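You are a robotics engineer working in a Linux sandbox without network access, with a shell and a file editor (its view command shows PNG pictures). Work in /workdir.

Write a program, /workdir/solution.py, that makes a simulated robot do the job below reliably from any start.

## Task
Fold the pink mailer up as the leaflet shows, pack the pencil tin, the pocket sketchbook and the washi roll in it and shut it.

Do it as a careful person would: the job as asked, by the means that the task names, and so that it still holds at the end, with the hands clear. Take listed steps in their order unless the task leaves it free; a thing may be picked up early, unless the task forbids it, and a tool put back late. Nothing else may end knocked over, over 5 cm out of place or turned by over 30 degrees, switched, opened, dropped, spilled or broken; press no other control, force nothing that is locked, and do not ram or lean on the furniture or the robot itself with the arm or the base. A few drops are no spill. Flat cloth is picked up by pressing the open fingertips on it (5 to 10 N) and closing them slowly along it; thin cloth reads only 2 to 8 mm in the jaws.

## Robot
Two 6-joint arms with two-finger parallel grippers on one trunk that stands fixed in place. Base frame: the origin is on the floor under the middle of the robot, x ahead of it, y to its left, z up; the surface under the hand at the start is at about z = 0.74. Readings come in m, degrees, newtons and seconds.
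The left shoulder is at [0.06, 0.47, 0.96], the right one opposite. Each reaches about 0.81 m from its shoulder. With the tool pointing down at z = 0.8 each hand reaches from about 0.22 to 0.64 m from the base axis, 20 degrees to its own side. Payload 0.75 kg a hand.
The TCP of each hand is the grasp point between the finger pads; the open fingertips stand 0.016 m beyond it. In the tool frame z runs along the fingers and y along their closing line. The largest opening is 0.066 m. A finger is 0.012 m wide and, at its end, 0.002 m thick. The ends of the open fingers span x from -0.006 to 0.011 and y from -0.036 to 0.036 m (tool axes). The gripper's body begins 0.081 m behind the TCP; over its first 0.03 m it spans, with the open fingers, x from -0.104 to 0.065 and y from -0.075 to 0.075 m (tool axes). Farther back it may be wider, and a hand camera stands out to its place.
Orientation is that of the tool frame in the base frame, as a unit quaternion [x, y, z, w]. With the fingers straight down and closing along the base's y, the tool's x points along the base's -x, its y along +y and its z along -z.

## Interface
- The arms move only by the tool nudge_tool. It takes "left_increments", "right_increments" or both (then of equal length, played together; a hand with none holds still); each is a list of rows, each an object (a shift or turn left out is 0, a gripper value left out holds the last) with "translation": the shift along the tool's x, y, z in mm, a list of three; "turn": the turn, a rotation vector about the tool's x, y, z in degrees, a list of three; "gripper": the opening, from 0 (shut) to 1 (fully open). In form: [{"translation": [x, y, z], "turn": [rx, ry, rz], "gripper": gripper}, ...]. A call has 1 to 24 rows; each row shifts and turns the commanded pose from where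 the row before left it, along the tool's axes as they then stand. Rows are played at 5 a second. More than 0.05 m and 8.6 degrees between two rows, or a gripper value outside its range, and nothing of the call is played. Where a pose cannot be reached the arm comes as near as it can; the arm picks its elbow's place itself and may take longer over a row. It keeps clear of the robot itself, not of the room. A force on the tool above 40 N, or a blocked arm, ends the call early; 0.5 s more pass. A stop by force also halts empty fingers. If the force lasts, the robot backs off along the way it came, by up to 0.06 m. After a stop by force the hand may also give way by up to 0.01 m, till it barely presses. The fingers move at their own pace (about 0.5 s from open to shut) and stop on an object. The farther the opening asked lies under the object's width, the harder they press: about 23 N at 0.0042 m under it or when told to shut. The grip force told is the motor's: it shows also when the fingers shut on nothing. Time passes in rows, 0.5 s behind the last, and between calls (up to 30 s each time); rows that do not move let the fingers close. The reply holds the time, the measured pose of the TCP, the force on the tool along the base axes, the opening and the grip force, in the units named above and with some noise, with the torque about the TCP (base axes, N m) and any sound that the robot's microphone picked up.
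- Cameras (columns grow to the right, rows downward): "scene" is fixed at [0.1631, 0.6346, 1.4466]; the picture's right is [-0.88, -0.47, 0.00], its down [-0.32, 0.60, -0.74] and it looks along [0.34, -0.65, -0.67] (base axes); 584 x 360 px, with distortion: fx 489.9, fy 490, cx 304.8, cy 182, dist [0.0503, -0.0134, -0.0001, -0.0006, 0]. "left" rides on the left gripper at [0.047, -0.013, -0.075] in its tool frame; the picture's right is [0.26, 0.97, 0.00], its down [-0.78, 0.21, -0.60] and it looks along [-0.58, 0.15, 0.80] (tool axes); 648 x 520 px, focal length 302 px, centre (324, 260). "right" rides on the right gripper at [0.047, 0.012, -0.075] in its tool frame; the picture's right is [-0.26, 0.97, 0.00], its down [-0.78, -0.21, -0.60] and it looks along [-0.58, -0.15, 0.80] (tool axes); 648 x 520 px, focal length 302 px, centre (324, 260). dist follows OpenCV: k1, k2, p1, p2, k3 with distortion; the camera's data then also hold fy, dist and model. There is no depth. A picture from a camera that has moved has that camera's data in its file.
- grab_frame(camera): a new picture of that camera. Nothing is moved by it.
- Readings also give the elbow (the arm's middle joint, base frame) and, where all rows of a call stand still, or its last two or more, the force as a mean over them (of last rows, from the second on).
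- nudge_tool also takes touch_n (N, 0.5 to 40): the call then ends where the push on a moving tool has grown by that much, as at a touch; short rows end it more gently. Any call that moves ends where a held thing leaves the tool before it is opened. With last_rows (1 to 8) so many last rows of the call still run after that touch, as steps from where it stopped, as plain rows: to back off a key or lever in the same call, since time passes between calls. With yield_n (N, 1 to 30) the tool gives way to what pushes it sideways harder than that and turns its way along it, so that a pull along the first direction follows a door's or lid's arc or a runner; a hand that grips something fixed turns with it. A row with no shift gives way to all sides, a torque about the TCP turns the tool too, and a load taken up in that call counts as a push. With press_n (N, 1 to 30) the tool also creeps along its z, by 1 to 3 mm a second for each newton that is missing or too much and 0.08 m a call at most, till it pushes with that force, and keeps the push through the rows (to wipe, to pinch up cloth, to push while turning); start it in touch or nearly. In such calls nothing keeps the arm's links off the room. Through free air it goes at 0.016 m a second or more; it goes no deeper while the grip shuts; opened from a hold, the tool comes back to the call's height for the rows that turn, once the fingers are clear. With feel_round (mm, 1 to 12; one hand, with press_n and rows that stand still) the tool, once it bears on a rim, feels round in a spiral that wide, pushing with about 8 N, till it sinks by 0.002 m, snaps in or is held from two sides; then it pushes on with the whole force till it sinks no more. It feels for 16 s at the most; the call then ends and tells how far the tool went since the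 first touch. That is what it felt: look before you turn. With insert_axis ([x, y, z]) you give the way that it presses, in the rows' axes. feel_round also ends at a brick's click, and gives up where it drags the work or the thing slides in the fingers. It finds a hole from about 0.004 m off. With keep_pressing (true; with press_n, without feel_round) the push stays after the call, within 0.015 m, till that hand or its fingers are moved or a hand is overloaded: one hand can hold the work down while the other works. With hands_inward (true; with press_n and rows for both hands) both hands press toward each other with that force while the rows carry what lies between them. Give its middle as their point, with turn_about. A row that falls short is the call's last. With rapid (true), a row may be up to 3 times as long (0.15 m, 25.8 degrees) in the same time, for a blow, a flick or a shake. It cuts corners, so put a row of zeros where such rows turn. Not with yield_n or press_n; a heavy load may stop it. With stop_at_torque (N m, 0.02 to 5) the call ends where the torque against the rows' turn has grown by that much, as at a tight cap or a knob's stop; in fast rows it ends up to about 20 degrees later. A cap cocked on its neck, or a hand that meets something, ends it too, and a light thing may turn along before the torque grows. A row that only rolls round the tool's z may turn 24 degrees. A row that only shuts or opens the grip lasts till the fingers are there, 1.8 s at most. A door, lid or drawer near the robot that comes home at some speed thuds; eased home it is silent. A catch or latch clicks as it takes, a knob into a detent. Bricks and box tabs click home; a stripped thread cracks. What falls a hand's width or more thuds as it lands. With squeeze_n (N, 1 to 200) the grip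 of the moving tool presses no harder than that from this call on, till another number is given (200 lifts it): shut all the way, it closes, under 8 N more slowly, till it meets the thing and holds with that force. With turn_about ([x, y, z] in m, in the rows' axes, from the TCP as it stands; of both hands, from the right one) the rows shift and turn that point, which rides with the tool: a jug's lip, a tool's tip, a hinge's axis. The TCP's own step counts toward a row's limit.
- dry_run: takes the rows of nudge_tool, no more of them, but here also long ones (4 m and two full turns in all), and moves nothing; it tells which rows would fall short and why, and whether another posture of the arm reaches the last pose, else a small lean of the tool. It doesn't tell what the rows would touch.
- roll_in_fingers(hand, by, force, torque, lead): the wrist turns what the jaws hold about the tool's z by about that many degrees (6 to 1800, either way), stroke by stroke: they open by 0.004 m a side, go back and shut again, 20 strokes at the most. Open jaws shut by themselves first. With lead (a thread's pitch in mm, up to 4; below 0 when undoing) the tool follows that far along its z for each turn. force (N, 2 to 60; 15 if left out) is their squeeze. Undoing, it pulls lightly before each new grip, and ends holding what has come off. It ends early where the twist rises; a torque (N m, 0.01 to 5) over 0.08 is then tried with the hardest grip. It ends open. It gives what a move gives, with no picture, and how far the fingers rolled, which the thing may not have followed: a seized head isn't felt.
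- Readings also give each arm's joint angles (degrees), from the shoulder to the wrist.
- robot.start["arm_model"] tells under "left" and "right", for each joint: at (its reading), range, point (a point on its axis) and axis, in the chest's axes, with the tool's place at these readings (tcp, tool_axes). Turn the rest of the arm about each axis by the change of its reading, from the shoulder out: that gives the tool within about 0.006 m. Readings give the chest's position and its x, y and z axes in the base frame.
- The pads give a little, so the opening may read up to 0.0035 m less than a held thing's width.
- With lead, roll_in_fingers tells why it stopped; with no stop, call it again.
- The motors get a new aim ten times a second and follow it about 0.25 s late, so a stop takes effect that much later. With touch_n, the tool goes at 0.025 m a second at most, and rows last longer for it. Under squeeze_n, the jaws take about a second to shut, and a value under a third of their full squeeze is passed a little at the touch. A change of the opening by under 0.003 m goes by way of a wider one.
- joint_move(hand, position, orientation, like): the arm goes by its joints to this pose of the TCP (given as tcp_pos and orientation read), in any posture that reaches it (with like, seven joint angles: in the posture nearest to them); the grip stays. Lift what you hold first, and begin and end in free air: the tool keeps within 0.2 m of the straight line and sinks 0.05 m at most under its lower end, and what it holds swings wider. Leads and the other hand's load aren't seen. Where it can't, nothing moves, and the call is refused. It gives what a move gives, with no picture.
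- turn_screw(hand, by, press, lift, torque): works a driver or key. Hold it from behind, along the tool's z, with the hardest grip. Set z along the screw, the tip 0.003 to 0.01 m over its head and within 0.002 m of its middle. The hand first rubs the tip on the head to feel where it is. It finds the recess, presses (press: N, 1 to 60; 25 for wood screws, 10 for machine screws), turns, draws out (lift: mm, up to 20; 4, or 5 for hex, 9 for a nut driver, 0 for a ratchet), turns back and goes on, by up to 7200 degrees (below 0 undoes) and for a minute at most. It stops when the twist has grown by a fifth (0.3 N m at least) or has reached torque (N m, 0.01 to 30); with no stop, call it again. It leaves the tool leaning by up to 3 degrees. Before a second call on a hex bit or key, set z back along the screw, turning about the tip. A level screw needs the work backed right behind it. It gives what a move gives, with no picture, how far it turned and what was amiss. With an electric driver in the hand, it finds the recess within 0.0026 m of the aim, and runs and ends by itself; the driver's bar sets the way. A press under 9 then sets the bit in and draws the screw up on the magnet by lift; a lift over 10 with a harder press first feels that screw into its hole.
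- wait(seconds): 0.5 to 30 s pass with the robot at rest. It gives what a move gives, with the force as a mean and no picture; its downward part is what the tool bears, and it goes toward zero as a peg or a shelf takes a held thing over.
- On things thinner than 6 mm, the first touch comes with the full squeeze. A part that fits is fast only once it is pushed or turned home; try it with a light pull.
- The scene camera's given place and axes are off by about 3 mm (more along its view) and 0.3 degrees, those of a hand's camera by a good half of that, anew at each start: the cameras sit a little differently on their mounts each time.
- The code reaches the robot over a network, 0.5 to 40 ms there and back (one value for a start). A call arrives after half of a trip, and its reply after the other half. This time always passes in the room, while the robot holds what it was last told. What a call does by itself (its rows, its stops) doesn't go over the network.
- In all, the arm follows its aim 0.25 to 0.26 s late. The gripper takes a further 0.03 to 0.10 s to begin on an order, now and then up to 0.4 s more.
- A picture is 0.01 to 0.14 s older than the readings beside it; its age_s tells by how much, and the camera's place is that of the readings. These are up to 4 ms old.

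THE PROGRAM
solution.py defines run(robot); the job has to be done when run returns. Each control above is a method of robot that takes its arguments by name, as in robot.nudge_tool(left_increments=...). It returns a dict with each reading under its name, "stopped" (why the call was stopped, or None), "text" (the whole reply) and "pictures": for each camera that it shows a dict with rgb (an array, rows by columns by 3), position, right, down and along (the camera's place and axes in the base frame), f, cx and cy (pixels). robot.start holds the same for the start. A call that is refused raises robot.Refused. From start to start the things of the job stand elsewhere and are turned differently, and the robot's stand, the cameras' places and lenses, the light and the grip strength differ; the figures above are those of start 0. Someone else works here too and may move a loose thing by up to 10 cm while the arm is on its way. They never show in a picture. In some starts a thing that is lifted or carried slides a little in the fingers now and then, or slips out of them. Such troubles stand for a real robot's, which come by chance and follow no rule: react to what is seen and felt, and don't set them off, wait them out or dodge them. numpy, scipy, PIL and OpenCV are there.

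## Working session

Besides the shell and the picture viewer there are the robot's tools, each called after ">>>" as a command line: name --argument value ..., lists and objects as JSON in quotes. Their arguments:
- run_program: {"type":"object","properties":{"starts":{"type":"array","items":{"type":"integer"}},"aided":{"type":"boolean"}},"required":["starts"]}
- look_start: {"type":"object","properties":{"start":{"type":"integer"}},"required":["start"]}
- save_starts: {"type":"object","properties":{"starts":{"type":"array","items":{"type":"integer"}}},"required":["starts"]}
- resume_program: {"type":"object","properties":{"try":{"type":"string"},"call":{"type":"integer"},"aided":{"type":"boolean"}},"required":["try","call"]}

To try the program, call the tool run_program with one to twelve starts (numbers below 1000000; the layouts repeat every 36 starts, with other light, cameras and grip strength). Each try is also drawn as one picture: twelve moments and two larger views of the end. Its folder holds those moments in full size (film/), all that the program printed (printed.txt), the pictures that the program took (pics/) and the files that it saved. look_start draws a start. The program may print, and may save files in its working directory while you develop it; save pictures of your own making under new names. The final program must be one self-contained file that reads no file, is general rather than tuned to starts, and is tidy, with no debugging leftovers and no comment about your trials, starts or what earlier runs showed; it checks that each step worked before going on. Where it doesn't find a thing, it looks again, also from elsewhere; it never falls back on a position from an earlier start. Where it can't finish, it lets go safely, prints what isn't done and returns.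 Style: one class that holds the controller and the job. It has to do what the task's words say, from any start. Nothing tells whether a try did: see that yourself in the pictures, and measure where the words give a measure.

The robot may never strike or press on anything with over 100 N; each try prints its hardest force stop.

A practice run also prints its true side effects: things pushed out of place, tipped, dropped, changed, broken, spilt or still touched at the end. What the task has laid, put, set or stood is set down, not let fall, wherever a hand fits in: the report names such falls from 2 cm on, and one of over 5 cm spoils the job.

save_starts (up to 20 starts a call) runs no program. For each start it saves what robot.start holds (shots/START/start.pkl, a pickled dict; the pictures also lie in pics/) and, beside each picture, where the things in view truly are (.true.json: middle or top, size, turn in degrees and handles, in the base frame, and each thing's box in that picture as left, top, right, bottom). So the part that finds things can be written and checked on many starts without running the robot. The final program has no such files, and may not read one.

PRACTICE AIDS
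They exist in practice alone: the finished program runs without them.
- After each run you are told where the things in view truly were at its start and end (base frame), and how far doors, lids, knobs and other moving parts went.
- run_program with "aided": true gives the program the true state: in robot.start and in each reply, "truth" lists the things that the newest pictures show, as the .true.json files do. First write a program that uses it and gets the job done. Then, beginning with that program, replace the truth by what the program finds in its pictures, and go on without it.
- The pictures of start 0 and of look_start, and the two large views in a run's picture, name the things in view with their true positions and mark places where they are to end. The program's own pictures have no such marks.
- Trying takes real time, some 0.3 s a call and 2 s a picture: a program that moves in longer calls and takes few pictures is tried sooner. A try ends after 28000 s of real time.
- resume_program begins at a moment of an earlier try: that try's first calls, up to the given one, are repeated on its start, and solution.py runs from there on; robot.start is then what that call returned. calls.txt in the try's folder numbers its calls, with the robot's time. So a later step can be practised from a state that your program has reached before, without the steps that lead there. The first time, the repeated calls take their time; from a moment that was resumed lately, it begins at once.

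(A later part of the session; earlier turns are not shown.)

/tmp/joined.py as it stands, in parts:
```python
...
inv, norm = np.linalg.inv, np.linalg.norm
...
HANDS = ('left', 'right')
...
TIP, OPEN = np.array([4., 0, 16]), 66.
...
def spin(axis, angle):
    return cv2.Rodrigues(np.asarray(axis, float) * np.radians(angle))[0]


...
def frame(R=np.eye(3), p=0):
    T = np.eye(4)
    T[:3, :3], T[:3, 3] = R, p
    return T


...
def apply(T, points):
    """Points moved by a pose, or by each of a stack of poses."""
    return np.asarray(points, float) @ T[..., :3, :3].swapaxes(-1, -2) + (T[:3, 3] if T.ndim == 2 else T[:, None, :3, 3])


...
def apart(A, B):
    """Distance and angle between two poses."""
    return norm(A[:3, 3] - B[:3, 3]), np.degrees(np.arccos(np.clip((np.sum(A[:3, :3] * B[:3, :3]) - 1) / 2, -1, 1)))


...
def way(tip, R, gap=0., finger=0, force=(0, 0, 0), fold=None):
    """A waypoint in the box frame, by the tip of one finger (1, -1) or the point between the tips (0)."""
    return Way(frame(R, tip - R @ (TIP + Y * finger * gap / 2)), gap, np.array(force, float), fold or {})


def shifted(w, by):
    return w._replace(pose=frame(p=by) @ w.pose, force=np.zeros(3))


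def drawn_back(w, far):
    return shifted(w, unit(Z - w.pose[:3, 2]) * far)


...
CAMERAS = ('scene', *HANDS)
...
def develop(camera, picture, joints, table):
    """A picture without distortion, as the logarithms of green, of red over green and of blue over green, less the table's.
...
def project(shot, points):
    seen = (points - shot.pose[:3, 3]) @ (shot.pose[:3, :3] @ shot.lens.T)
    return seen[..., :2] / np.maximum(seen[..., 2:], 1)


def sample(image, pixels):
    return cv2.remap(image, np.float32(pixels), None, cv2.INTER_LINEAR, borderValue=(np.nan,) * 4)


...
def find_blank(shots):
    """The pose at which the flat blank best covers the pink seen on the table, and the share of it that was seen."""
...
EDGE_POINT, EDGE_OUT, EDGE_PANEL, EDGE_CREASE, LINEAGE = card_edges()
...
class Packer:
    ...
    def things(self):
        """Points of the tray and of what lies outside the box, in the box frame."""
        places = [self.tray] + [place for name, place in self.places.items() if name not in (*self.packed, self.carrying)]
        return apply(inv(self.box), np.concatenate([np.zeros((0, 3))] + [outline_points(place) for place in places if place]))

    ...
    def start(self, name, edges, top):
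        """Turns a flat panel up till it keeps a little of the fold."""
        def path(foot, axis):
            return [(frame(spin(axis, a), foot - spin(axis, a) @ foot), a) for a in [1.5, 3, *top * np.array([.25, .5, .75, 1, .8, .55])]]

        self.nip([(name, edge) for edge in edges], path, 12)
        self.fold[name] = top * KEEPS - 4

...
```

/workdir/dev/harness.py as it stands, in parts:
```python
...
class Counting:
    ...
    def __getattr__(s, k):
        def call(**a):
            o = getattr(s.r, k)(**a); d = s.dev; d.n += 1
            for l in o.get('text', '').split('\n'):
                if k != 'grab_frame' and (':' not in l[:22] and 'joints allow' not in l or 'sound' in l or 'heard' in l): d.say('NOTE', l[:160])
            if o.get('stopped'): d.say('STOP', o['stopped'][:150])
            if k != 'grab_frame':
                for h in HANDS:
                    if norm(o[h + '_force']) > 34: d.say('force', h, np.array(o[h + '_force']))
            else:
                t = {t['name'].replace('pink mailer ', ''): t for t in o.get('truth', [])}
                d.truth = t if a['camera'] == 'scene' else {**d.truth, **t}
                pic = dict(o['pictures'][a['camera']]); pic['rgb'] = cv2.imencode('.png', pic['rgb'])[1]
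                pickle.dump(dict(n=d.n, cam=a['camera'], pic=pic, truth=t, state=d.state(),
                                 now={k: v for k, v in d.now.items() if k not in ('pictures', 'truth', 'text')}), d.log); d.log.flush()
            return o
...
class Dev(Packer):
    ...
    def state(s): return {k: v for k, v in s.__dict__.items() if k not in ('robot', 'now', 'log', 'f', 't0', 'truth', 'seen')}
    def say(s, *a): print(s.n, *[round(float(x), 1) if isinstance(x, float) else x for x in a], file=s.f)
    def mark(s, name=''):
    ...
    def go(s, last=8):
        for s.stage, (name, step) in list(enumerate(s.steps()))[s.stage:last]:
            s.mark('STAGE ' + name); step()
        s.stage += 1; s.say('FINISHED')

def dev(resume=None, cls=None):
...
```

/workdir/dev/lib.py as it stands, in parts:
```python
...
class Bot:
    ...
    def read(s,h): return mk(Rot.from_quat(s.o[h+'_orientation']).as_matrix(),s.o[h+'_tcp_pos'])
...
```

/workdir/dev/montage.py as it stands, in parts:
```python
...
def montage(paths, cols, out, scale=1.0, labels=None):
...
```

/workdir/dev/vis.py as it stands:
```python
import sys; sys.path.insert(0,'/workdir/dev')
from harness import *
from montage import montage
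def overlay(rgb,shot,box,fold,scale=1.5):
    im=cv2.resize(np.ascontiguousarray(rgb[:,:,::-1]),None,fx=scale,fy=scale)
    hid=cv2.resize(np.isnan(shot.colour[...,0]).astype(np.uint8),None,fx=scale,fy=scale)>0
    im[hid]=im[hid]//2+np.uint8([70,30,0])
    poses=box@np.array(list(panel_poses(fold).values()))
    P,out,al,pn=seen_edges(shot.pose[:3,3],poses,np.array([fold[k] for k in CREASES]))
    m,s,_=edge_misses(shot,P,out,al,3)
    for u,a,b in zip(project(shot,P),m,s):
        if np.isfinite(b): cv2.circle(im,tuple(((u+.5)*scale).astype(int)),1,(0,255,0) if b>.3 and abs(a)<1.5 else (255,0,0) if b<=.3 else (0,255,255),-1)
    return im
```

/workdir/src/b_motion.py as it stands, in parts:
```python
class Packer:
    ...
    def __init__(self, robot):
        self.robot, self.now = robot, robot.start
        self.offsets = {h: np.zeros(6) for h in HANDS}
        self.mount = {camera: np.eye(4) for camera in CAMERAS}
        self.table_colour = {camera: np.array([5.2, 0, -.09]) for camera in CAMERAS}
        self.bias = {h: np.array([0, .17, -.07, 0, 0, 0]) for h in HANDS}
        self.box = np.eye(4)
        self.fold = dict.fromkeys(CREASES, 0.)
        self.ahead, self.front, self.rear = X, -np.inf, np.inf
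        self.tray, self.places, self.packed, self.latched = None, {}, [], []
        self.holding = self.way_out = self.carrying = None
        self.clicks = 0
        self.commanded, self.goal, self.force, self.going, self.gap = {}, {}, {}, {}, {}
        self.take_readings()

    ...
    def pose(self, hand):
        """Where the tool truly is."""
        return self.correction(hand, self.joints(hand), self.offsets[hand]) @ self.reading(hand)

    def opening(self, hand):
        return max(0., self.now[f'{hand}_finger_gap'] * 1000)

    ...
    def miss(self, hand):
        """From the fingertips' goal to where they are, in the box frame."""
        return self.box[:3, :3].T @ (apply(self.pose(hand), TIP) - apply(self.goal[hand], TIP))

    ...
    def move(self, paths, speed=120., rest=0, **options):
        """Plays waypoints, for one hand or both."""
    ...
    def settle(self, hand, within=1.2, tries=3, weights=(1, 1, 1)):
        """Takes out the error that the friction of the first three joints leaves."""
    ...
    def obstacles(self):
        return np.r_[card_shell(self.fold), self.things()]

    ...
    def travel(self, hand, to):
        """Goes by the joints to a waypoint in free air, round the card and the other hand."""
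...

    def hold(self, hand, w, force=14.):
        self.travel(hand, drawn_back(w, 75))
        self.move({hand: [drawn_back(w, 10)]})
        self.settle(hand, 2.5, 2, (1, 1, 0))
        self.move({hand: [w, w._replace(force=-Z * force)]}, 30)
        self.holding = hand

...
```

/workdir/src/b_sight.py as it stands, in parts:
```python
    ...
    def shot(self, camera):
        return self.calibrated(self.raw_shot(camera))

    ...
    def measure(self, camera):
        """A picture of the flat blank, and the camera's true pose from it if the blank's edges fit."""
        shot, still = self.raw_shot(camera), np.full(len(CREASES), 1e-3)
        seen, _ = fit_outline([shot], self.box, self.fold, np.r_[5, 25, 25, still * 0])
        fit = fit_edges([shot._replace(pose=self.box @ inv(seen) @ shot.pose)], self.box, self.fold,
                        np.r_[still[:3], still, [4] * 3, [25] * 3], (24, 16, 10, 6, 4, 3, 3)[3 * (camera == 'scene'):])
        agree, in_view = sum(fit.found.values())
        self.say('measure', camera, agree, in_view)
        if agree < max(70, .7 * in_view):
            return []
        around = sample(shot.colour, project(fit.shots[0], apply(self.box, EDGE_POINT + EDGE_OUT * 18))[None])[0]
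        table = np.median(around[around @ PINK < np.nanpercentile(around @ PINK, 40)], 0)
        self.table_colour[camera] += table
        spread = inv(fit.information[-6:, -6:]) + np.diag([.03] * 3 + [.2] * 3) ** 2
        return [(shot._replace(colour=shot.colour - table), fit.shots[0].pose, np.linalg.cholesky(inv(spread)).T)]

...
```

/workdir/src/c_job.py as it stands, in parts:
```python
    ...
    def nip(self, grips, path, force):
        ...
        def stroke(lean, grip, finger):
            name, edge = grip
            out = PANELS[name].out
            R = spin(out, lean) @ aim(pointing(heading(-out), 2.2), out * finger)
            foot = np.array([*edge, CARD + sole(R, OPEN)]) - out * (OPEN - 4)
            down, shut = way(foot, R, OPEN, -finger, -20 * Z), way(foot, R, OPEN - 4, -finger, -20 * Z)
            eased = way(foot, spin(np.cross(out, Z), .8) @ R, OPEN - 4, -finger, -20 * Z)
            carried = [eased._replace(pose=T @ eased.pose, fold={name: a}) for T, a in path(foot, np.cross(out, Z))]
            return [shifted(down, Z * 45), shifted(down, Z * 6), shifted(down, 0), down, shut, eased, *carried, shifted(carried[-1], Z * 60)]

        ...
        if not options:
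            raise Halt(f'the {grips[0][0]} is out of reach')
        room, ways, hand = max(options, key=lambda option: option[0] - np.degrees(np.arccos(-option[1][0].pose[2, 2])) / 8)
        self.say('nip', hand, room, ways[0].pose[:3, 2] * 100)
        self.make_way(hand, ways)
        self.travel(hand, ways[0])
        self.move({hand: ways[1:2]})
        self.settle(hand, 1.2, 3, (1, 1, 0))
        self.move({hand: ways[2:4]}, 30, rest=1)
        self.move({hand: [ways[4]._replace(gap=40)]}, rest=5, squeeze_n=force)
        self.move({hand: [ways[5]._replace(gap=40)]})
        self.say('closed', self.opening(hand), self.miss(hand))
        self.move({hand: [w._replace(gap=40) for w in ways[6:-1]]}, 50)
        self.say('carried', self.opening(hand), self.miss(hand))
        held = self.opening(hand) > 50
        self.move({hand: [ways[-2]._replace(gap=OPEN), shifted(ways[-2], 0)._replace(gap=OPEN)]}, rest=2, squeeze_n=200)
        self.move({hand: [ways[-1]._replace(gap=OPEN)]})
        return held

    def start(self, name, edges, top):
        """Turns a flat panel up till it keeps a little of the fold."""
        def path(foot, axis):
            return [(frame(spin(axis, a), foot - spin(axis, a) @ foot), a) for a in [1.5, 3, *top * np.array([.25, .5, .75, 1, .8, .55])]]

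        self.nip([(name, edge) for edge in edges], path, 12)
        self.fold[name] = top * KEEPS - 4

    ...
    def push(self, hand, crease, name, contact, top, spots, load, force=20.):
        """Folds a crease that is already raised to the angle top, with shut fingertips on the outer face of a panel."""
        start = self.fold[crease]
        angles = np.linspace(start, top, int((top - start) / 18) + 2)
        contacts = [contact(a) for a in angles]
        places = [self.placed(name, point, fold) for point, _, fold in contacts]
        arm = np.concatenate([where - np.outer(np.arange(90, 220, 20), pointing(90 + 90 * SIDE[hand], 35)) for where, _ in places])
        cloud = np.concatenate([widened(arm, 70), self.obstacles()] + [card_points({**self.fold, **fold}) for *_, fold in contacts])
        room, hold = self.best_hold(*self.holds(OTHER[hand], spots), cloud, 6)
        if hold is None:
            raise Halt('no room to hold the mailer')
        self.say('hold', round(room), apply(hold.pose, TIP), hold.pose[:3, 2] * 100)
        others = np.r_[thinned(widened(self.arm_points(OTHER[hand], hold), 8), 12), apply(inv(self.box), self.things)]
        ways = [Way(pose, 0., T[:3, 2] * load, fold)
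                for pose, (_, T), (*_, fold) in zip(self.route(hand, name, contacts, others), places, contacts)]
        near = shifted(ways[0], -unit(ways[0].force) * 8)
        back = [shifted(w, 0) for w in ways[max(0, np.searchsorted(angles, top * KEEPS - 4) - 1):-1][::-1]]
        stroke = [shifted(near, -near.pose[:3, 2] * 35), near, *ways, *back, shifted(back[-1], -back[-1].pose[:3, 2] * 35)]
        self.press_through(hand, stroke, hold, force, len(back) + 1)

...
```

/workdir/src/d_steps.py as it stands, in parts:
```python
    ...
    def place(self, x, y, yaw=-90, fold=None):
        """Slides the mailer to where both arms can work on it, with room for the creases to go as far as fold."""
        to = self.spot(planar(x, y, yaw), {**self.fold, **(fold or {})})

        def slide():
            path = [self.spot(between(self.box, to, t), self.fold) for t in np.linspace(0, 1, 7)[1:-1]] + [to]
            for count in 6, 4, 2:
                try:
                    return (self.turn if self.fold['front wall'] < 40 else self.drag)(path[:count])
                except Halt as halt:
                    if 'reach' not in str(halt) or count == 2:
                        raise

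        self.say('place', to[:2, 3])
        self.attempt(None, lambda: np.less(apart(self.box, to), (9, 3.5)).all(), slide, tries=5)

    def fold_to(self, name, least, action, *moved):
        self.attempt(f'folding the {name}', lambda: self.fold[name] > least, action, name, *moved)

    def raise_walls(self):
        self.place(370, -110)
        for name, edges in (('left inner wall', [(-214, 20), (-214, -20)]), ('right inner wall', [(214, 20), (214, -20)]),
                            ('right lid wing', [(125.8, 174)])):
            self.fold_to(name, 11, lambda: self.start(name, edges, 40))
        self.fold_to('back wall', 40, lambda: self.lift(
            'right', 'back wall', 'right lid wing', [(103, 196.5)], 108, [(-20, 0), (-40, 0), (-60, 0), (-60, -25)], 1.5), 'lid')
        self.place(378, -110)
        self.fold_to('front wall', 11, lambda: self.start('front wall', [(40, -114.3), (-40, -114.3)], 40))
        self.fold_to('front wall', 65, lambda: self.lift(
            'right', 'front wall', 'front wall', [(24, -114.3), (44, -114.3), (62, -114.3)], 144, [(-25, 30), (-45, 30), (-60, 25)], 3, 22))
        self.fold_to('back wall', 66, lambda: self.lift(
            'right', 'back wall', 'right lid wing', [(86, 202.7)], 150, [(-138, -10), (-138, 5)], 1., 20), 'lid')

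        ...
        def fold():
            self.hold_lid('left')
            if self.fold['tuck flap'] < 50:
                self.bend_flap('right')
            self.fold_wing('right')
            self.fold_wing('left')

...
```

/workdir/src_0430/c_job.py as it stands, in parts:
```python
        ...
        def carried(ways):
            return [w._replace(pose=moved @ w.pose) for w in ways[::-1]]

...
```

```bash
cd /workdir/dev; cat t32.py; cat > t36.py <<'EOF'
from harness import *
np.set_printoptions(precision=2, suppress=True)
for k in range(36):
    st=pickle.load(open(f'/workdir/shots/{k}/start.pkl','rb')); tr=pickle.load(open(f'/workdir/shots/{k}/truth.pkl','rb'))
    shots=[develop(c,st['pictures'][c],None,[5.2,0,-.09]) for c in CAMERAS]
    share,box=find_blank(shots)
    row=[]
    for s in shots:
        ins=sample(s.colour,project(s,apply(box,EDGE_POINT-EDGE_OUT*22))[None])[0]
        out=sample(s.colour,project(s,apply(box,EDGE_POINT+EDGE_OUT*30))[None])[0]
        out=out[norm(out[:,1:],axis=1)<.17]
        if np.isfinite(ins[:,0]).sum()<100 or len(out)<10: row.append(' '*38); continue
        row.append(f'{np.median(out,0)} {np.nanmedian(ins,0)-np.median(out,0)}'.ljust(38))
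    print(k,*row)
EOF
python t36.py
```

```text
from vis import *
FLAT=dict.fromkeys(CREASES,0.)
ims=[]
for n in range(36):
    s=pickle.load(open(f'/workdir/shots/{n}/start.pkl','rb')); tr=pickle.load(open(f'/workdir/shots/{n}/truth.pkl','rb'))
    m=tr['pink mailer']; B=planar(*np.array(m['centre'][:2])*1000,m['yaw'])
    t=time.time()
    shots=[develop(c,p,None,(5.2,0,-.09)) for c,p in s['pictures'].items()]
    sc,box=find_blank(shots); t1=time.time()
    D=inv(B)@box; out=[n,round(sc,2),D[:2,3],round(heading(D[:,0]))]
    for sh in shots:
        if sh.camera=='left': continue
        b,_=fit_outline([sh],box,FLAT,np.r_[5,20,20,np.zeros(16)])
        if sh.camera=='scene':
            f=fit_edges([sh],b,FLAT,np.r_[5,20,20,np.full(16,.01),[.01]*6],(8,5,3,3))
            D=inv(B)@f.box; out+=['|',D[:2,3],round(heading(D[:,0]),1),sum(f.found.values())]
        else:
            f=fit_edges([sh._replace(pose=B@inv(b)@sh.pose)],B,FLAT,np.r_[np.full(19,.01),[4]*3,[25]*3],(24,16,10,6,4,3,3))
            out+=['|',np.array(apart(f.shots[0].pose,sh.pose)),sum(f.found.values())]
            if n in (0,10,11,28): ims.append(overlay(s['pictures'][sh.camera]['rgb'],f.shots[0],B,FLAT,1.2))
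    print(*out,f'{t1-t:.2f} {time.time()-t1:.2f}')
montage(ims,2,'/workdir/view/a.png',1.,['']*4)
0 [ 0.15 -0.02  0.03] [-0.11  0.29  0.1 ] [-0.   -0.01  0.02] [0.03 0.29 0.1 ]   [ 0.11 -0.01  0.02] [-0.18  0.29  0.1 ]
1 [-0.03 -0.05  0.01] [-0.14  0.35  0.12] [-0.13 -0.02 -0.01] [-0.07  0.36  0.12] [-0.   -0.   -0.01] [-0.19  0.36  0.12]
2 [-0.    0.03 -0.07] [-0.16  0.35  0.12] [ 0.02  0.04 -0.07] [-0.21  0.36  0.11] [-0.1  -0.01 -0.07] [-0.19  0.35  0.12]
3 [-0.24 -0.05  0.07] [-0.19  0.37  0.12] [ 0.   -0.06  0.1 ] [-0.18  0.37  0.12] [-0.01 -0.09  0.1 ] [-0.2   0.37  0.13]
4 [ 0.34 -0.01  0.02] [-0.15  0.19  0.1 ] [ 0.08 -0.01  0.03] [-0.15  0.3   0.1 ] [ 0.11 -0.02  0.03] [-0.18  0.3   0.1 ]
5 [ 0.03 -0.01 -0.  ] [-0.16  0.35  0.12] [-0.08 -0.02  0.04] [-0.14  0.36  0.12] [-0.11  0.02 -0.01] [-0.15  0.35  0.12]
6 [ 0.06 -0.02  0.05] [-0.14  0.32  0.1 ] [ 0.28 -0.06  0.05] [-0.16  0.28  0.11] [ 0.28 -0.08  0.09] [-0.17  0.31  0.1 ]
7 [ 0.09  0.02 -0.01] [-0.13  0.3   0.1 ] [ 0.16 -0.07  0.06] [-0.16  0.31  0.1 ] [ 0.14 -0.04  0.04] [-0.13  0.31  0.1 ]
8 [ 0.03 -0.04  0.04] [-0.08  0.32  0.11] [-0.07 -0.04  0.03] [-0.11  0.32  0.11] [ 0.03 -0.02  0.01] [-0.14  0.32  0.11]
9 [ 0.18 -0.02  0.04] [-0.13  0.3   0.1 ] [0.14 0.01 0.03] [-0.16  0.31  0.1 ]   [0.17 0.02 0.01] [-0.15  0.31  0.1 ]  
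10 [ 0.1  -0.04  0.04] [-0.12  0.32  0.11] [ 0.07 -0.12  0.1 ] [-0.14  0.32  0.11] [ 0.12 -0.04  0.04] [-0.16  0.33  0.11]
11 [ 0.08  0.03 -0.05] [-0.14  0.31  0.11] [ 0.08  0.04 -0.07] [-0.16  0.32  0.1 ] [ 0.1   0.02 -0.05] [-0.14  0.31  0.1 ]
12 [ 0.05  0.03 -0.03] [-0.15  0.32  0.11]                                        [ 0.07  0.02 -0.02] [-0.16  0.32  0.11]
13 [-0.3   0.04  0.06] [0.26 0.27 0.05]   [-0.02 -0.03  0.05] [-0.11  0.29  0.1 ] [ 0.33 -0.    0.06] [-0.1   0.14  0.09]
14 [-0.03 -0.03  0.06] [-0.2   0.35  0.12] [-0.13  0.03  0.03] [-0.17  0.35  0.12] [-0.15 -0.02  0.06] [-0.19  0.36  0.12]
15 [ 0.06 -0.04 -0.01] [-0.11  0.33  0.12] [ 0.03 -0.05 -0.01] [-0.12  0.33  0.12] [-0.06 -0.02  0.01] [-0.12  0.34  0.12]
16 [-0.03  0.01  0.  ] [-0.16  0.35  0.12]                                        [-0.06 -0.03  0.01] [-0.2   0.35  0.12]
17 [-0.04 -0.01 -0.09] [-0.14  0.34  0.12] [-0.02  0.03 -0.08] [-0.15  0.34  0.11] [-0.02 -0.04 -0.06] [-0.13  0.34  0.12]
18 [ 0.17 -0.01  0.01] [-0.13  0.29  0.1 ] [ 0.01 -0.01 -0.01] [-0.15  0.29  0.09] [ 0.21 -0.02 -0.  ] [-0.09  0.27  0.1 ]
19 [-0.03  0.02 -0.07] [-0.19  0.35  0.12] [-0.01 -0.01 -0.03] [-0.2   0.35  0.11] [ 0.01  0.02 -0.03] [-0.21  0.35  0.12]
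20 [ 0.09 -0.05  0.01] [-0.12  0.33  0.11] [-0.04 -0.03 -0.01] [-0.17  0.34  0.1 ] [-0.09 -0.02 -0.01] [-0.18  0.34  0.11]
21 [ 0.03  0.   -0.04] [-0.14  0.35  0.12] [-0.04 -0.03  0.01] [-0.19  0.35  0.11] [ 0.06  0.   -0.07] [-0.2   0.36  0.12]
22 [ 0.03  0.02 -0.06] [-0.18  0.32  0.11] [-0.01  0.02 -0.06] [-0.23  0.34  0.1 ] [ 0.04  0.02 -0.05] [-0.18  0.32  0.1 ]
23 [ 0.03 -0.01  0.  ] [-0.14  0.34  0.12] [ 0.08 -0.01 -0.01] [-0.18  0.34  0.11] [-0.1  -0.02 -0.  ] [-0.14  0.34  0.12]
24 [-0.13 -0.    0.03] [-0.17  0.36  0.12] [ 0.03  0.02 -0.05] [-0.19  0.36  0.12] [-0.11 -0.    0.03] [-0.17  0.36  0.13]
25 [-0.01  0.03 -0.07] [-0.19  0.35  0.11] [-0.06  0.03 -0.08] [-0.18  0.35  0.12] [ 0.    0.03 -0.07] [-0.2   0.35  0.12]
26 [-0.04 -0.05 -0.01] [-0.11  0.34  0.12] [-0.07 -0.03 -0.02] [-0.09  0.35  0.12] [-0.16  0.01 -0.01] [-0.11  0.34  0.12]
27 [-0.17  0.04 -0.05] [-0.18  0.33  0.11] [ 0.07 -0.   -0.02] [-0.21  0.34  0.11] [ 0.04 -0.04 -0.01] [-0.17  0.33  0.11]
28 [-0.13 -0.02 -0.02] [-0.09  0.34  0.12] [ 0.04  0.   -0.03] [-0.1   0.34  0.13] [ 0.09 -0.01 -0.02] [-0.2   0.34  0.11]
29 [ 0.03 -0.07  0.08] [-0.18  0.35  0.12] [ 0.09 -0.03  0.05] [-0.2   0.35  0.11] [-0.01 -0.09  0.08] [-0.17  0.35  0.12]
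30 [0.03 0.02 0.  ] [-0.15  0.34  0.12]   [ 0.   -0.01  0.03] [-0.18  0.34  0.11] [ 0.12 -0.    0.01] [-0.17  0.34  0.12]
31 [-0.01 -0.02  0.02] [-0.17  0.36  0.12]                                        [ 0.05 -0.    0.04] [-0.16  0.36  0.12]
32 [-0.02  0.01 -0.03] [-0.19  0.36  0.12] [-0.05 -0.09  0.03] [-0.21  0.36  0.11] [-0.03 -0.03 -0.01] [-0.25  0.37  0.12]
33 [-0.02  0.08 -0.06] [-0.18  0.35  0.12] [ 0.01 -0.   -0.01] [-0.25  0.37  0.12] [-0.09  0.01 -0.  ] [-0.18  0.35  0.12]
34 [-0.63  0.03 -0.  ] [0.4  0.33 0.07]   [ 0.09 -0.   -0.04] [-0.2   0.36  0.12] [-0.02  0.01 -0.04] [-0.12  0.35  0.13]
35 [ 0.06 -0.04  0.07] [-0.18  0.32  0.1 ] [ 0.04 -0.05  0.06] [-0.26  0.34  0.1 ] [ 0.05 -0.01  0.05] [-0.23  0.33  0.11]
```

```bash
cd /workdir; python - <<'EOF'
import re
p='src/b_sight.py'; s=open(p).read()
s=s.replace("""        around = sample(shot.colour, project(fit.shots[0], apply(self.box, EDGE_POINT + EDGE_OUT * 18))[None])[0]
        table = np.median(around[around @ PINK < np.nanpercentile(around @ PINK, 40)], 0)
""","""        around = sample(shot.colour, project(fit.shots[0], apply(self.box, EDGE_POINT + EDGE_OUT * 30))[None])[0]
        around = around[norm(around * [.2, 1, 1], axis=1) < .16]
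        table = np.median(around, 0) * .7 if len(around) > 20 else np.zeros(3)
""")
open(p,'w').write(s)
p='src/c_job.py'; s=open(p).read()
s=s.replace("apply(inv(self.box), self.things)]","self.things()]")
open(p,'w').write(s)
EOF
cat solution.py; cd dev; python - <<'EOF'
from vis import *
ims=[]
for k,c in ((4,'scene'),(13,'right'),(13,'scene'),(34,'scene')):
    st=pickle.load(open(f'/workdir/shots/{k}/start.pkl','rb'))
    ims.append(np.ascontiguousarray(st['pictures'][c]['rgb'][:,:,::-1]))
montage(ims,2,'/workdir/view/a.png',.8,['4s','13r','13s','34s'])
EOF
```

```text
import sys; sys.path.insert(0,'/workdir/dev')
from harness import *
run=dev()(lambda s: s.go(3))
```

>>> run_program --starts '[25,20]' --aided true

```text
start 25: the program ran to its end; ended at 324 s after 199 calls; force stops 1, the hardest at 40 N; side effects: none; picture: runs/083_start25/film.png
truly, at the start (base frame, m): pink mailer middle [0.337, -0.049, 0.741], turned -84.0 degrees; pencil tin middle [0.524, 0.239, 0.754], turned -85.0 degrees; pink mailer inside top [0.341, -0.049, 0.743], turned -84.0 degrees; pocket sketchbook middle [0.37, 0.239, 0.754], turned -6.0 degrees; washi roll middle [0.448, 0.239, 0.754], turned -90.0 degrees; pink mailer back wall middle [0.419, -0.041, 0.741], turned to -0.0 degrees (shut 90.0, open 0.0); pink mailer front wall middle [0.254, -0.058, 0.741], turned to 0.0 degrees (shut 90.0, open 0.0); pink mailer left outer wall middle [0.325, 0.065, 0.741], turned to -0.0 degrees (shut 90.0, open 0.0); pink mailer right outer wall middle [0.348, -0.164, 0.741], turned to -0.0 degrees (shut 90.0, open 0.0); pink mailer left back ear middle [0.408, 0.061, 0.741], turned to 0.0 degrees (shut 90.0, open 0.0); pink mailer right back ear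 middle [0.428, -0.143, 0.741], turned to 0.0 degrees (shut 90.0, open 0.0); pink mailer left front ear middle [0.245, 0.044, 0.741], turned to -0.0 degrees (shut 90.0, open 0.0); pink mailer right front ear middle [0.266, -0.16, 0.741], turned to -0.0 degrees (shut 90.0, open 0.0); order board middle [0.448, 0.239, 0.745], turned -90.0 degrees; pink mailer left wall top middle [0.322, 0.1, 0.741], turned to -0.0 degrees (shut 90.0, open 0.0); pink mailer lid middle [0.5, -0.033, 0.741], turned to -0.0 degrees (shut 90.0, open 0.0)
truly, at the end (base frame, m): pink mailer middle [0.345, -0.109, 0.741], turned -93.0 degrees; pencil tin middle [0.524, 0.239, 0.754], turned -85.0 degrees; pink mailer inside top [0.349, -0.109, 0.743], turned -93.0 degrees; pocket sketchbook middle [0.37, 0.239, 0.754], turned -6.0 degrees; washi roll middle [0.448, 0.239, 0.754], turned -90.0 degrees; pink mailer right lid wing middle [0.474, -0.21, 0.815], turned to 21.1 degrees (shut 90.0, open 0.0); pink mailer tuck flap middle [0.539, -0.12, 0.865], turned to 0.4 degrees (shut 90.0, open 0.0); pink mailer right back ear middle [0.416, -0.216, 0.757], turned to 0.4 degrees (shut 90.0, open 0.0); pink mailer lid middle [0.485, -0.117, 0.809], turned to 16.5 degrees (shut 90.0, open 0.0); pink mailer left front ear middle [0.269, -0.002, 0.742], turned to 1.1 degrees (shut 90.0, open 0.0); pink mailer right outer wall middle [0.338, -0.224, 0.742], turned to 0.1 degrees (shut 90.0, open 0.0); pink mailer right inner wall middle [0.335, -0.291, 0.752], turned to 19.5 degrees (shut 90.0, open 0.0); pink mailer right wall top middle [0.336, -0.258, 0.742], turned to -0.5 degrees (shut 90.0, open 0.0); pink mailer left outer wall middle [0.352, 0.006, 0.742], turned to 0.1 degrees (shut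 90.0, open 0.0); pink mailer left wall top middle [0.354, 0.041, 0.742], turned to -0.2 degrees (shut 90.0, open 0.0); pink mailer back wall middle [0.424, -0.113, 0.757], turned to 29.8 degrees (shut 90.0, open 0.0)
truly, parts that move: pink mailer back wall turns from 90 (shut) to 0 (open) degrees: -0 at the start, -0.1 to 87.9 on the way, 29.8 at the end; pink mailer front wall turns from 90 (shut) to 0 (open) degrees: 0 at the start, 0 to 0.2 on the way, 0.2 at the end; pink mailer left outer wall turns from 90 (shut) to 0 (open) degrees: -0 at the start, -0.2 to 0.4 on the way, 0.1 at the end; pink mailer right outer wall turns from 90 (shut) to 0 (open) degrees: -0 at the start, -0.2 to 0.5 on the way, 0.1 at the end; pink mailer left back ear turns from 90 (shut) to 0 (open) degrees: 0 at the start, 0 to 0.2 on the way, 0.2 at the end; pink mailer right back ear turns from 90 (shut) to 0 (open) degrees: 0 at the start, 0 to 1.7 on the way, 0.4 at the end; pink mailer left front ear turns from 90 (shut) to 0 (open) degrees: -0 at the start, -0 to 2.6 on the way, 1.1 at the end; pink mailer right front ear turns from 90 (shut) to 0 (open) degrees: -0 at the start, -0 to 0.7 on the way, 0.7 at the end

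start 20: the program ran to its end; ended at 408 s after 277 calls; force stops 6, the hardest at 46 N; side effects: none; picture: runs/083_start20/film.png
truly, at the start (base frame, m): pink mailer middle [0.368, -0.08, 0.741], turned -75.0 degrees; pencil tin middle [0.601, 0.235, 0.754], turned -80.0 degrees; pink mailer inside top [0.371, -0.079, 0.743], turned -75.0 degrees; pocket sketchbook middle [0.447, 0.221, 0.754], turned -1.0 degrees; washi roll middle [0.525, 0.228, 0.754], turned -85.0 degrees; pink mailer right outer wall middle [0.398, -0.191, 0.741], turned to -0.0 degrees (shut 90.0, open 0.0); pink mailer back wall middle [0.448, -0.058, 0.741], turned to -0.0 degrees (shut 90.0, open 0.0); pink mailer right back ear middle [0.473, -0.158, 0.741], turned to 0.0 degrees (shut 90.0, open 0.0); pink mailer front wall middle [0.288, -0.102, 0.741], turned to 0.0 degrees (shut 90.0, open 0.0); pink mailer right wall top middle [0.407, -0.225, 0.741], turned to -0.0 degrees (shut 90.0, open 0.0); pink mailer right front ear middle [0.316, -0.201, 0.741], turned to -0.0 degrees (shut 90.0, open 0.0); pink mailer right inner wall middle [0.416, -0.258, 0.741], turned to -0.0 degrees (shut 90.0, open 0.0); pink mailer lid middle [0.526, -0.037, 0.741], turned to -0.0 degrees (shut 90.0, open 0.0); pink mailer right lid wing middle [0.551, -0.129, 0.741], turned to 0.0 degrees (shut 90.0, open 0.0); pink mailer left back ear middle [0.419, 0.04, 0.741], turned to 0.0 degrees (shut 90.0, open 0.0); pink mailer left outer wall middle [0.337, 0.03, 0.741], turned to -0.0 degrees (shut 90.0, open 0.0)
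truly, at the end (base frame, m): pink mailer middle [0.376, -0.123, 0.741], turned -92.0 degrees; pencil tin middle [0.601, 0.235, 0.754], turned -80.0 degrees; pink mailer inside top [0.38, -0.123, 0.743], turned -92.0 degrees; pocket sketchbook middle [0.447, 0.221, 0.754], turned -1.0 degrees; washi roll middle [0.525, 0.228, 0.754], turned -85.0 degrees; pink mailer left lid wing middle [0.519, -0.033, 0.812], turned to 0.1 degrees (shut 90.0, open 0.0); pink mailer left back ear middle [0.454, -0.023, 0.76], turned to 0.2 degrees (shut 90.0, open 0.0); pink mailer right lid wing middle [0.506, -0.221, 0.82], turned to 26.0 degrees (shut 90.0, open 0.0); pink mailer left outer wall middle [0.38, -0.008, 0.742], turned to 0.1 degrees (shut 90.0, open 0.0); pink mailer left inner wall middle [0.382, 0.059, 0.75], turned to 15.5 degrees (shut 90.0, open 0.0); pink mailer left wall top middle [0.381, 0.026, 0.742], turned to -0.4 degrees (shut 90.0, open 0.0); pink mailer left front ear middle [0.298, -0.018, 0.742], turned to 0.5 degrees (shut 90.0, open 0.0); pink mailer lid middle [0.516, -0.128, 0.812], turned to 1.2 degrees (shut 90.0, open 0.0); pink mailer right back ear middle [0.447, -0.228, 0.76], turned to 0.3 degrees (shut 90.0, open 0.0); pink mailer right outer wall middle [0.372, -0.238, 0.742], turned to 0.1 degrees (shut 90.0, open 0.0); pink mailer back wall middle [0.452, -0.126, 0.761], turned to 38.1 degrees (shut 90.0, open 0.0)
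truly, parts that move: pink mailer right outer wall turns from 90 (shut) to 0 (open) degrees: -0 at the start, -0.2 to 0.5 on the way, 0.1 at the end; pink mailer back wall turns from 90 (shut) to 0 (open) degrees: -0 at the start, -0.1 to 94.1 on the way, 38.1 at the end; pink mailer right back ear turns from 90 (shut) to 0 (open) degrees: 0 at the start, 0 to 0.3 on the way, 0.3 at the end; pink mailer front wall turns from 90 (shut) to 0 (open) degrees: 0 at the start, 0 to 0.1 on the way, 0.1 at the end; pink mailer right wall top turns from 90 (shut) to 0 (open) degrees: -0 at the start, -1 to -0 on the way, -0.3 at the end; pink mailer right front ear turns from 90 (shut) to 0 (open) degrees: -0 at the start, -0 to 0.1 on the way, 0.1 at the end; pink mailer right inner wall turns from 90 (shut) to 0 (open) degrees: -0 at the start, -0 to 35.7 on the way, 19.3 at the end; pink mailer lid turns from 90 (shut) to 0 (open) degrees: -0 at the start, -0 to 8.7 on the way, 1.2 at the end
```

```bash
cd /workdir; ./o 083_start25; echo; ./o 083_start20
```

```text
0 MARK STAGE find the mailer and the things 0s cpu1
31 calibrated 39.6 87 [-1.2 -0.2 0.4 1.8 1.8 1.3] [1. 0.1 -0.3 -1.1 -1.1 -0.9]
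34 find pencil tin 4.8 [519.6 241.5 746. ] (34, 72, 16)
37 find pocket sketchbook 1.5 [365.7 240.7 746. ] (50, 38, 17)
40 find washi roll 5.9 [441.7 242.1 746. ] (44, 44, 16)
40 frame [-0.2 1.5] 0.5
40 survey 0.0 228.4 620.2 [442.3 241.4] -90.0
40 MARK STAGE raise the front and back walls 63s cpu6
40 place [335. -110.]
40 MARK 63s cpu6
49 carried 43.3 [-10.5 -4.7 1.2]
56 LOOK 679/725 (333,-87,-91) d(38,-8,-7) err -1.0 -0.3 0.3
56 MARK 82s cpu6
63 force left [-4.4 9.9 32.5]
65 force left [-5.2 17.8 31.9]
65 carried 60.2 [-6. 4.8 -0.6]
66 NOTE stopped in row 2 (left hand): the force on the tool passed its limit at 40 N (the readings are from after the stop); the commanded pose is now the measured one
66 STOP stopped in row 2 (left hand): the force on the tool passed its limit at 40 N (the readings are from after the stop); the commanded pose is now the mea
66 TROUBLE stopped in row 2 (left hand): the force on the tool passed its limit at 40 N (the readings are from after the stop); the commanded pose is now the measured one
73 LOOK 756/819 (340,-106,-90) d(19,7,0) err -1.0 -0.3 0.2
73 MARK folding the left inner wall 97s cpu7
81 carried 57.3 [-1.2 -0.1 -1.9]
88 LOOK 732/783 (341,-107,-90) d(1,1,0) LIW=13 err -0.2 -0.4 -0.0
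88 MARK folding the right inner wall 112s cpu8
95 carried 58.5 [1.8 -0. 0.8]
102 LOOK 734/793 (344,-103,-91) d(-4,3,-0) RIW=8 err -0.3 -0.1 0.2
102 MARK folding the right inner wall 130s cpu8
110 carried 56.5 [-0.1 0.8 0.7]
117 LOOK 731/787 (345,-102,-91) d(-1,1,-0) RIW=18 err -0.4 -0.3 0.2
117 MARK folding the right lid wing 147s cpu9
126 carried 50.0 [6.4 1.7 -0.9]
133 LOOK 754/835 (345,-101,-90) d(-1,-0,1) RLW=10 err -0.3 -0.4 0.2
133 MARK folding the right lid wing 167s cpu10
142 carried 49.5 [4.2 -0. -1. ]
149 LOOK 747/834 (347,-100,-89) d(-2,2,1) RLW=18 err -0.3 -0.5 0.0
149 MARK folding the back wall 188s cpu10
158 pressed [-2.1 1.4 1.8] [2.4 -0.2 -2. ]
166 LOOK 881/946 (346,-101,-90) d(1,-1,-1) BW=39 L=6 RLW=29 err -0.7 -0.3 -0.0
166 MARK folding the back wall 218s cpu12
174 pressed [-2.5 -17. -4.2] [3.8 -0.1 -1.9]
182 LOOK 935/990 (344,-105,-93) d(5,-2,-2) BW=37 L=18 err -0.1 -0.6 0.2
182 MARK folding the back wall 245s cpu15
191 pressed [-0.4 -3.4 0.1] [1.9 1.5 -2. ]
199 LOOK 739/801 (345,-107,-93) d(2,1,0) BW=30 L=17 RLW=22 err -0.2 -0.2 0.3
199 HALT folding the back wall: it did not hold
199 MARK end 270s cpu18

0 MARK STAGE find the mailer and the things 0s cpu1
31 calibrated 46.0 87 [-1.2 -0.2 0.2 1.3 1.3 0.3] [0. 0. -0.1 1.1 -1.6 2.1]
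34 find pencil tin 2.7 [598.7 240.4 746. ] (34, 72, 16)
37 find pocket sketchbook 1.8 [444.9 224.8 746. ] (50, 38, 17)
40 find washi roll 3.5 [522.4 232.9 746. ] (44, 44, 16)
40 frame [2.1 3.7] 0.6
40 survey 0.0 233.7 652.8 [522. 232.7] -85.5
40 MARK STAGE raise the front and back walls 66s cpu6
40 place [370. -110.]
40 MARK 66s cpu6
47 NOTE stopped in row 2 (left hand): the force on the tool passed its limit at 40 N (the readings are from after the stop); the commanded pose is now the measured one
47 STOP stopped in row 2 (left hand): the force on the tool passed its limit at 40 N (the readings are from after the stop); the commanded pose is now the mea
47 TROUBLE stopped in row 2 (left hand): the force on the tool passed its limit at 40 N (the readings are from after the stop); the commanded pose is now the measured one
54 LOOK 866/892 (371,-80,-73) d(3,1,1) err 0.3 -0.4 0.1
54 MARK 81s cpu7
63 carried 61.4 [-1.4 -7.7 -0.8]
70 LOOK 873/911 (365,-114,-89) d(4,-5,1) err 0.4 0.0 0.2
70 MARK folding the left inner wall 97s cpu7
76 force left [-6.1 7.2 32.8]
77 force left [-6.5 10. 32.8]
78 force left [-7.7 13.8 31.7]
79 carried 57.3 [-0.5 -0.4 -1.4]
86 LOOK 840/886 (369,-116,-88) d(2,5,1) LIW=7 err 0.1 0.2 -0.1
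86 MARK folding the left inner wall 116s cpu8
94 carried 56.7 [-1.1 -0.9 -1.8]
101 LOOK 844/906 (370,-116,-88) d(1,0,0) LIW=15 err 0.4 -0.1 0.0
101 MARK folding the right inner wall 133s cpu9
110 carried 57.9 [1.6 0.8 0. ]
117 LOOK 773/815 (370,-116,-88) d(0,0,0) RIW=11 err 0.5 -0.0 0.0
117 MARK folding the right inner wall 152s cpu9
125 carried 56.4 [-0.1 1.7 -0.6]
132 LOOK 778/814 (370,-116,-88) d(-1,0,0) RIW=19 err 0.3 0.1 -0.0
132 MARK folding the right lid wing 168s cpu10
141 carried 51.3 [5.2 0.3 -1.8]
148 LOOK 777/824 (368,-112,-87) d(-4,-2,1) RLW=14 err 0.4 -0.1 -0.1
148 MARK folding the back wall 190s cpu11
158 pressed [0.5 -2.6 -4.2] [1. -5.7 -2.2]
166 LOOK 929/957 (367,-111,-88) d(-0,-1,-2) BW=43 L=2 RLW=23(!26) err 0.2 0.1 -0.2
166 place [378. -110.]
166 MARK 221s cpu12
174 carried 61.4 [3.5 -11.7 -0.9]
181 LOOK 922/967 (369,-116,-91) d(6,-9,-1) err 0.7 -0.3 -0.2
181 MARK 240s cpu13
189 carried 59.9 [7. -6.9 -0.9]
190 NOTE left hand out of reach, approached as far as the arm can: row 1 (row 1: the arm can't take that pose from this posture; short by 0.0 m and 4.0 degrees)
196 LOOK 861/887 (374,-121,-90) d(11,-4,0) err 0.6 0.0 -0.4
196 MARK 257s cpu14
198 NOTE stopped in row 2 (left hand): the force on the tool passed its limit at 46 N (the readings are from after the stop); the commanded pose is now the measured one
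198 STOP stopped in row 2 (left hand): the force on the tool passed its limit at 46 N (the readings are from after the stop); the commanded pose is now the mea
198 TROUBLE stopped in row 2 (left hand): the force on the tool passed its limit at 46 N (the readings are from after the stop); the commanded pose is now the measured one
205 LOOK 953/1000 (375,-121,-90) d(0,0,-0) err 0.8 0.0 0.6
205 MARK 266s cpu15
211 force left [-2.2 5.4 34.4]
212 NOTE stopped in row 2 (left hand): the force on the tool passed its limit at 40 N (the readings are from after the stop); the commanded pose is now the measured one
212 STOP stopped in row 2 (left hand): the force on the tool passed its limit at 40 N (the readings are from after the stop); the commanded pose is now the mea
212 TROUBLE stopped in row 2 (left hand): the force on the tool passed its limit at 40 N (the readings are from after the stop); the commanded pose is now the measured one
219 LOOK 970/1008 (374,-121,-90) d(-1,-0,0) err 0.6 -0.1 0.6
219 MARK 279s cpu15
225 force left [-5.4 7.8 35.7]
226 force left [-5.4 10.9 34.9]
227 force left [-6.3 13.9 31.8]
228 carried 53.6 [7.5 -4.8 -1.5]
235 LOOK 942/977 (377,-122,-91) d(12,-1,-1) err 0.8 0.1 -0.3
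235 MARK folding the front wall 294s cpu16
242 NOTE stopped in row 3 (right hand): the force on the tool passed its limit at 43 N (the readings are from after the stop); the commanded pose is now the measured one
242 STOP stopped in row 3 (right hand): the force on the tool passed its limit at 43 N (the readings are from after the stop); the commanded pose is now the me
242 TROUBLE stopped in row 3 (right hand): the force on the tool passed its limit at 43 N (the readings are from after the stop); the commanded pose is now the measured one
249 LOOK 934/966 (376,-121,-91) d(-1,-0,-0) FW=-0 err 0.3 -0.0 -0.1
249 MARK folding the front wall 311s cpu17
256 NOTE stopped in row 3 (right hand): the force on the tool passed its limit at 40 N (the readings are from after the stop); the commanded pose is now the measured one
256 STOP stopped in row 3 (right hand): the force on the tool passed its limit at 40 N (the readings are from after the stop); the commanded pose is now the me
256 TROUBLE stopped in row 3 (right hand): the force on the tool passed its limit at 40 N (the readings are from after the stop); the commanded pose is now the measured one
263 LOOK 934/971 (377,-121,-91) d(-0,1,-0) FW=-0 RIW=16(!19) err 0.6 0.1 0.3
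263 MARK folding the front wall 324s cpu18
270 NOTE stopped in row 3 (right hand): the force on the tool passed its limit at 45 N (the readings are from after the stop); the commanded pose is now the measured one
270 STOP stopped in row 3 (right hand): the force on the tool passed its limit at 45 N (the readings are from after the stop); the commanded pose is now the me
270 TROUBLE stopped in row 3 (right hand): the force on the tool passed its limit at 45 N (the readings are from after the stop); the commanded pose is now the measured one
277 LOOK 929/962 (378,-120,-91) d(-1,1,-0) FW=-0 err 0.6 -0.1 0.2
277 HALT folding the front wall: stopped in row 3 (right hand): the force on the tool passed its limit at 45 N (the readings are from after the stop); the commanded pose is now the measured one
277 MARK end 337s cpu19
```

View /workdir/view/a.png

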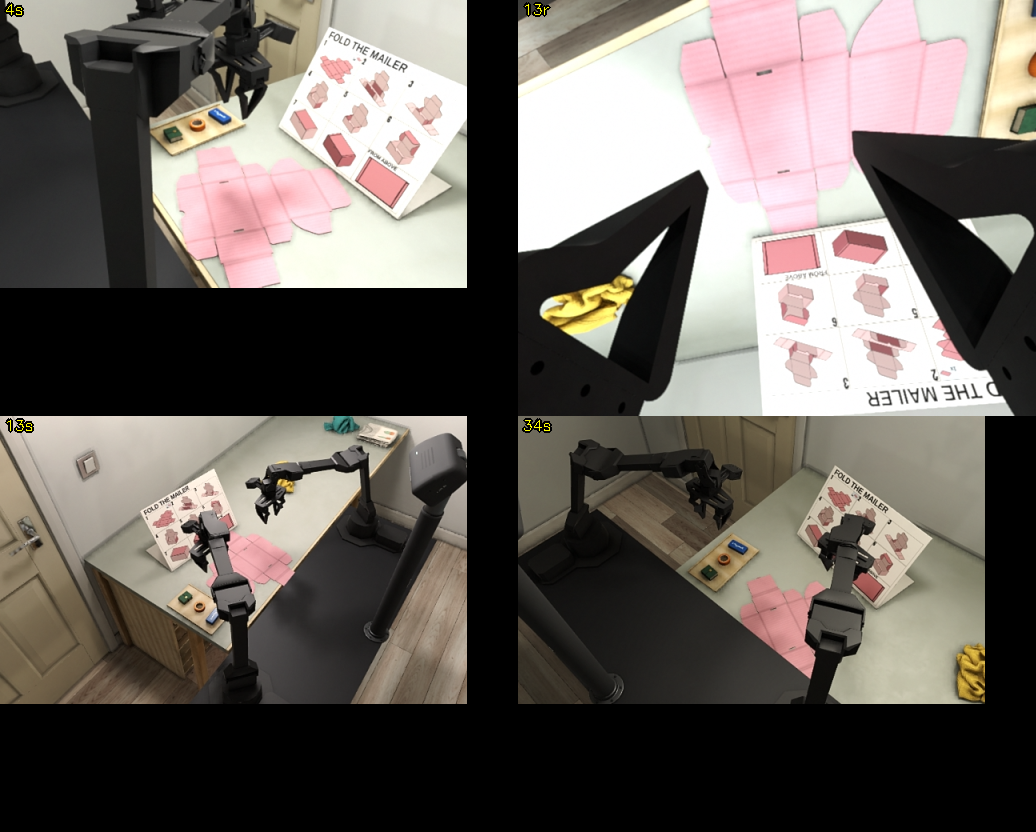

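```bash
cd /workdir; python - <<'EOF'
p='dev/harness.py'; s=open(p).read()
s=s.replace("""                for h in HANDS:
                    if norm(o[h + '_force']) > 34: d.say('force', h, np.array(o[h + '_force']))
""","""                d.now = o
                for h in HANDS:
                    if h + '_increments' in a: d.say('.', h[0], len(a[h + '_increments']), 'F', np.array(o[h + '_force']), 'ask', d.force[h], 'tip', apply(inv(d.box) @ d.pose(h), TIP), 'miss', d.miss(h), 'gap', d.opening(h), 'bias', d.bias[h][:3])
""")
s=s.replace("if k != 'grab_frame' and (':' not in l[:22] and 'joints allow' not in l or 'sound' in l or 'heard' in l)","if k != 'grab_frame' and (':' not in l[:22] and 'joints allow' not in l and 'stopped' not in l or 'sound' in l or 'heard' in l)")
s=s.replace("d.say('STOP', o['stopped'][:150])","d.say('STOP', o['stopped'][11:85])")
s=s.replace("def say(s, *a): print(s.n, *[round(float(x), 1) if isinstance(x, float) else x for x in a], file=s.f)","def say(s, *a): print(s.n, *[round(float(x), 1) if isinstance(x, float) else str(x)[:40] if isinstance(x, Halt) and 'stopped' in str(x) else x for x in a], file=s.f)")
open(p,'w').write(s)

p='src/b_motion.py'; s=open(p).read()
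s=s.replace("""    def hold(self, hand, w, force=14.):
        self.travel(hand, drawn_back(w, 75))
        self.move({hand: [drawn_back(w, 10)]})
        self.settle(hand, 2.5, 2, (1, 1, 0))
        self.move({hand: [w, w._replace(force=-Z * force)]}, 30)
""","""    def bear_down(self, hand, w, force, limit=33.):
        \"\"\"Presses with that force, or less where the joints' friction would take the reading over the limit; gives the force.\"\"\"
        self.move({hand: [shifted(w, 0), w._replace(force=-8 * Z)]}, 30, rest=1)
        force = min(force, 8 + limit - norm(self.now[f'{hand}_force']))
        self.move({hand: [w._replace(force=-force * Z)]})
        return force

    def hold(self, hand, w, force=14.):
        self.travel(hand, drawn_back(w, 75))
        self.move({hand: [drawn_back(w, 10)]})
        self.settle(hand, 2.5, 2, (1, 1, 0))
        self.bear_down(hand, w, force)
""")
open(p,'w').write(s)

p='src/c_job.py'; s=open(p).read()
old=s[s.index("        self.move({hand: ways[2:4]}, 30, rest=1)\n        self.move({hand: [ways[4]._replace(gap=40)]}"):s.index("    def start(self, name")]
new="""        press = self.bear_down(hand, ways[2], 20, self.limit)
        shut, eased, *carried = [w._replace(gap=40, force=-press * Z) for w in ways[3:-1]]
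        self.move({hand: [shut]}, rest=5, squeeze_n=force)
        self.move({hand: [eased]})
        self.say('closed', press, self.opening(hand), self.miss(hand))
        self.move({hand: carried}, 50)
        end = carried[-1]
        for _ in range(2):
            lag = np.clip(self.miss(hand) * [1, 1, 0] + (end.pose - carried[-1].pose)[:3, 3], -15, 15)
            if norm(lag) > 4 and not end.fold[grips[0][0]] and self.opening(hand) > 50:
                end = end._replace(pose=frame(p=-lag) @ end.pose)
                self.move({hand: [end]}, 30)
        self.say('carried', press, self.opening(hand), self.miss(hand))
        held = self.opening(hand) > 50
        self.move({hand: [carried[-1]._replace(gap=OPEN), shifted(carried[-1], 0)._replace(gap=OPEN)]}, rest=2, squeeze_n=200)
        self.move({hand: [ways[-1]._replace(gap=OPEN)]})
        return held

"""
new=new.replace("not end.fold[grips[0][0]]","not any(end.fold.values())")
s=s.replace(old,new)
s=s.replace("""            down, shut = way(foot, R, OPEN, -finger, -20 * Z), way(foot, R, OPEN - 4, -finger, -20 * Z)
            eased = way(foot, spin(np.cross(out, Z), .8) @ R, OPEN - 4, -finger, -20 * Z)
""","""            down, shut = way(foot, R, OPEN, -finger), way(foot, R, OPEN - 4, -finger)
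            eased = way(foot, spin(np.cross(out, Z), .8) @ R, OPEN - 4, -finger)
""")
s=s.replace("shifted(down, Z * 6), shifted(down, 0), down, shut, eased","shifted(down, Z * 6), down, shut, eased")
open(p,'w').write(s)

p='src/b_motion.py'; s=open(p).read()
s=s.replace("        self.clicks = 0\n","        self.clicks, self.limit = 0, 33.\n")
open(p,'w').write(s)
p='src/d_steps.py'; s=open(p).read()
s=s.replace("self.fold_to('back wall', 40,","self.fold_to('back wall', 25,")
s=s.replace("np.less(apart(self.box, to), (9, 3.5)).all(), slide, tries=5","np.less(apart(self.box, to), (12, 4)).all(), slide, tries=4")
open(p,'w').write(s)
EOF
cat > o <<'EOF'
#!/bin/bash
# o run [from to] : log without routine lines; with a range everything
d=$(ls -d /workdir/runs/${1}* | tail -1)
if [ -n "$2" ]; then awk -v a=$2 -v b=$3 '$1>=a && $1<=b' $d/out.txt; else grep -v -E '^[0-9]+ (\.|travel|tool|room|measure|nip|closed|plan|hold|find) ' $d/out.txt; fi | sed 's/array//g; s/np.float64//g; s/  */ /g; s/\[ /[/g; s/ cpu[0-9]*//'
EOF
cat > solution.py <<'EOF'
import sys; sys.path.insert(0,'/workdir/dev')
from harness import *
run=dev()(lambda s: s.go(3))
EOF
cat dev/t35.py | head -30; cd dev; python -c "import harness"; (sleep 120; ps -eo rss,pcpu,cmd --sort=-rss | head -8 | cut -c1-120 > /tmp/ps.txt) > /dev/null 2>&1 &
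```

```text
from fake import *
s=Dev(FakeRobot(29)); Dev.say=lambda s,*a: a[0] not in ("NOTE","travel") and print(*a)
s.find_mailer(); print(s.box[:2,3],s.rear)
s.robot.r.grab_frame=lambda camera:{'pictures':s.robot.start['pictures']}
print(len(s.measure('right')),len(s.measure('scene')),len(s.measure('left')),s.table_colour)
t=time.time()
Dev.measure=lambda s,c:[(s.raw_shot(c),s.raw_shot(c).pose,np.eye(6))]
shots=s.calibrate(); print(time.time()-t)
print(find_table_edge(shots[-1:],s.box[:3,3]))
for n in THINGS: print(find_thing(shots[1],n,s.floor))
```

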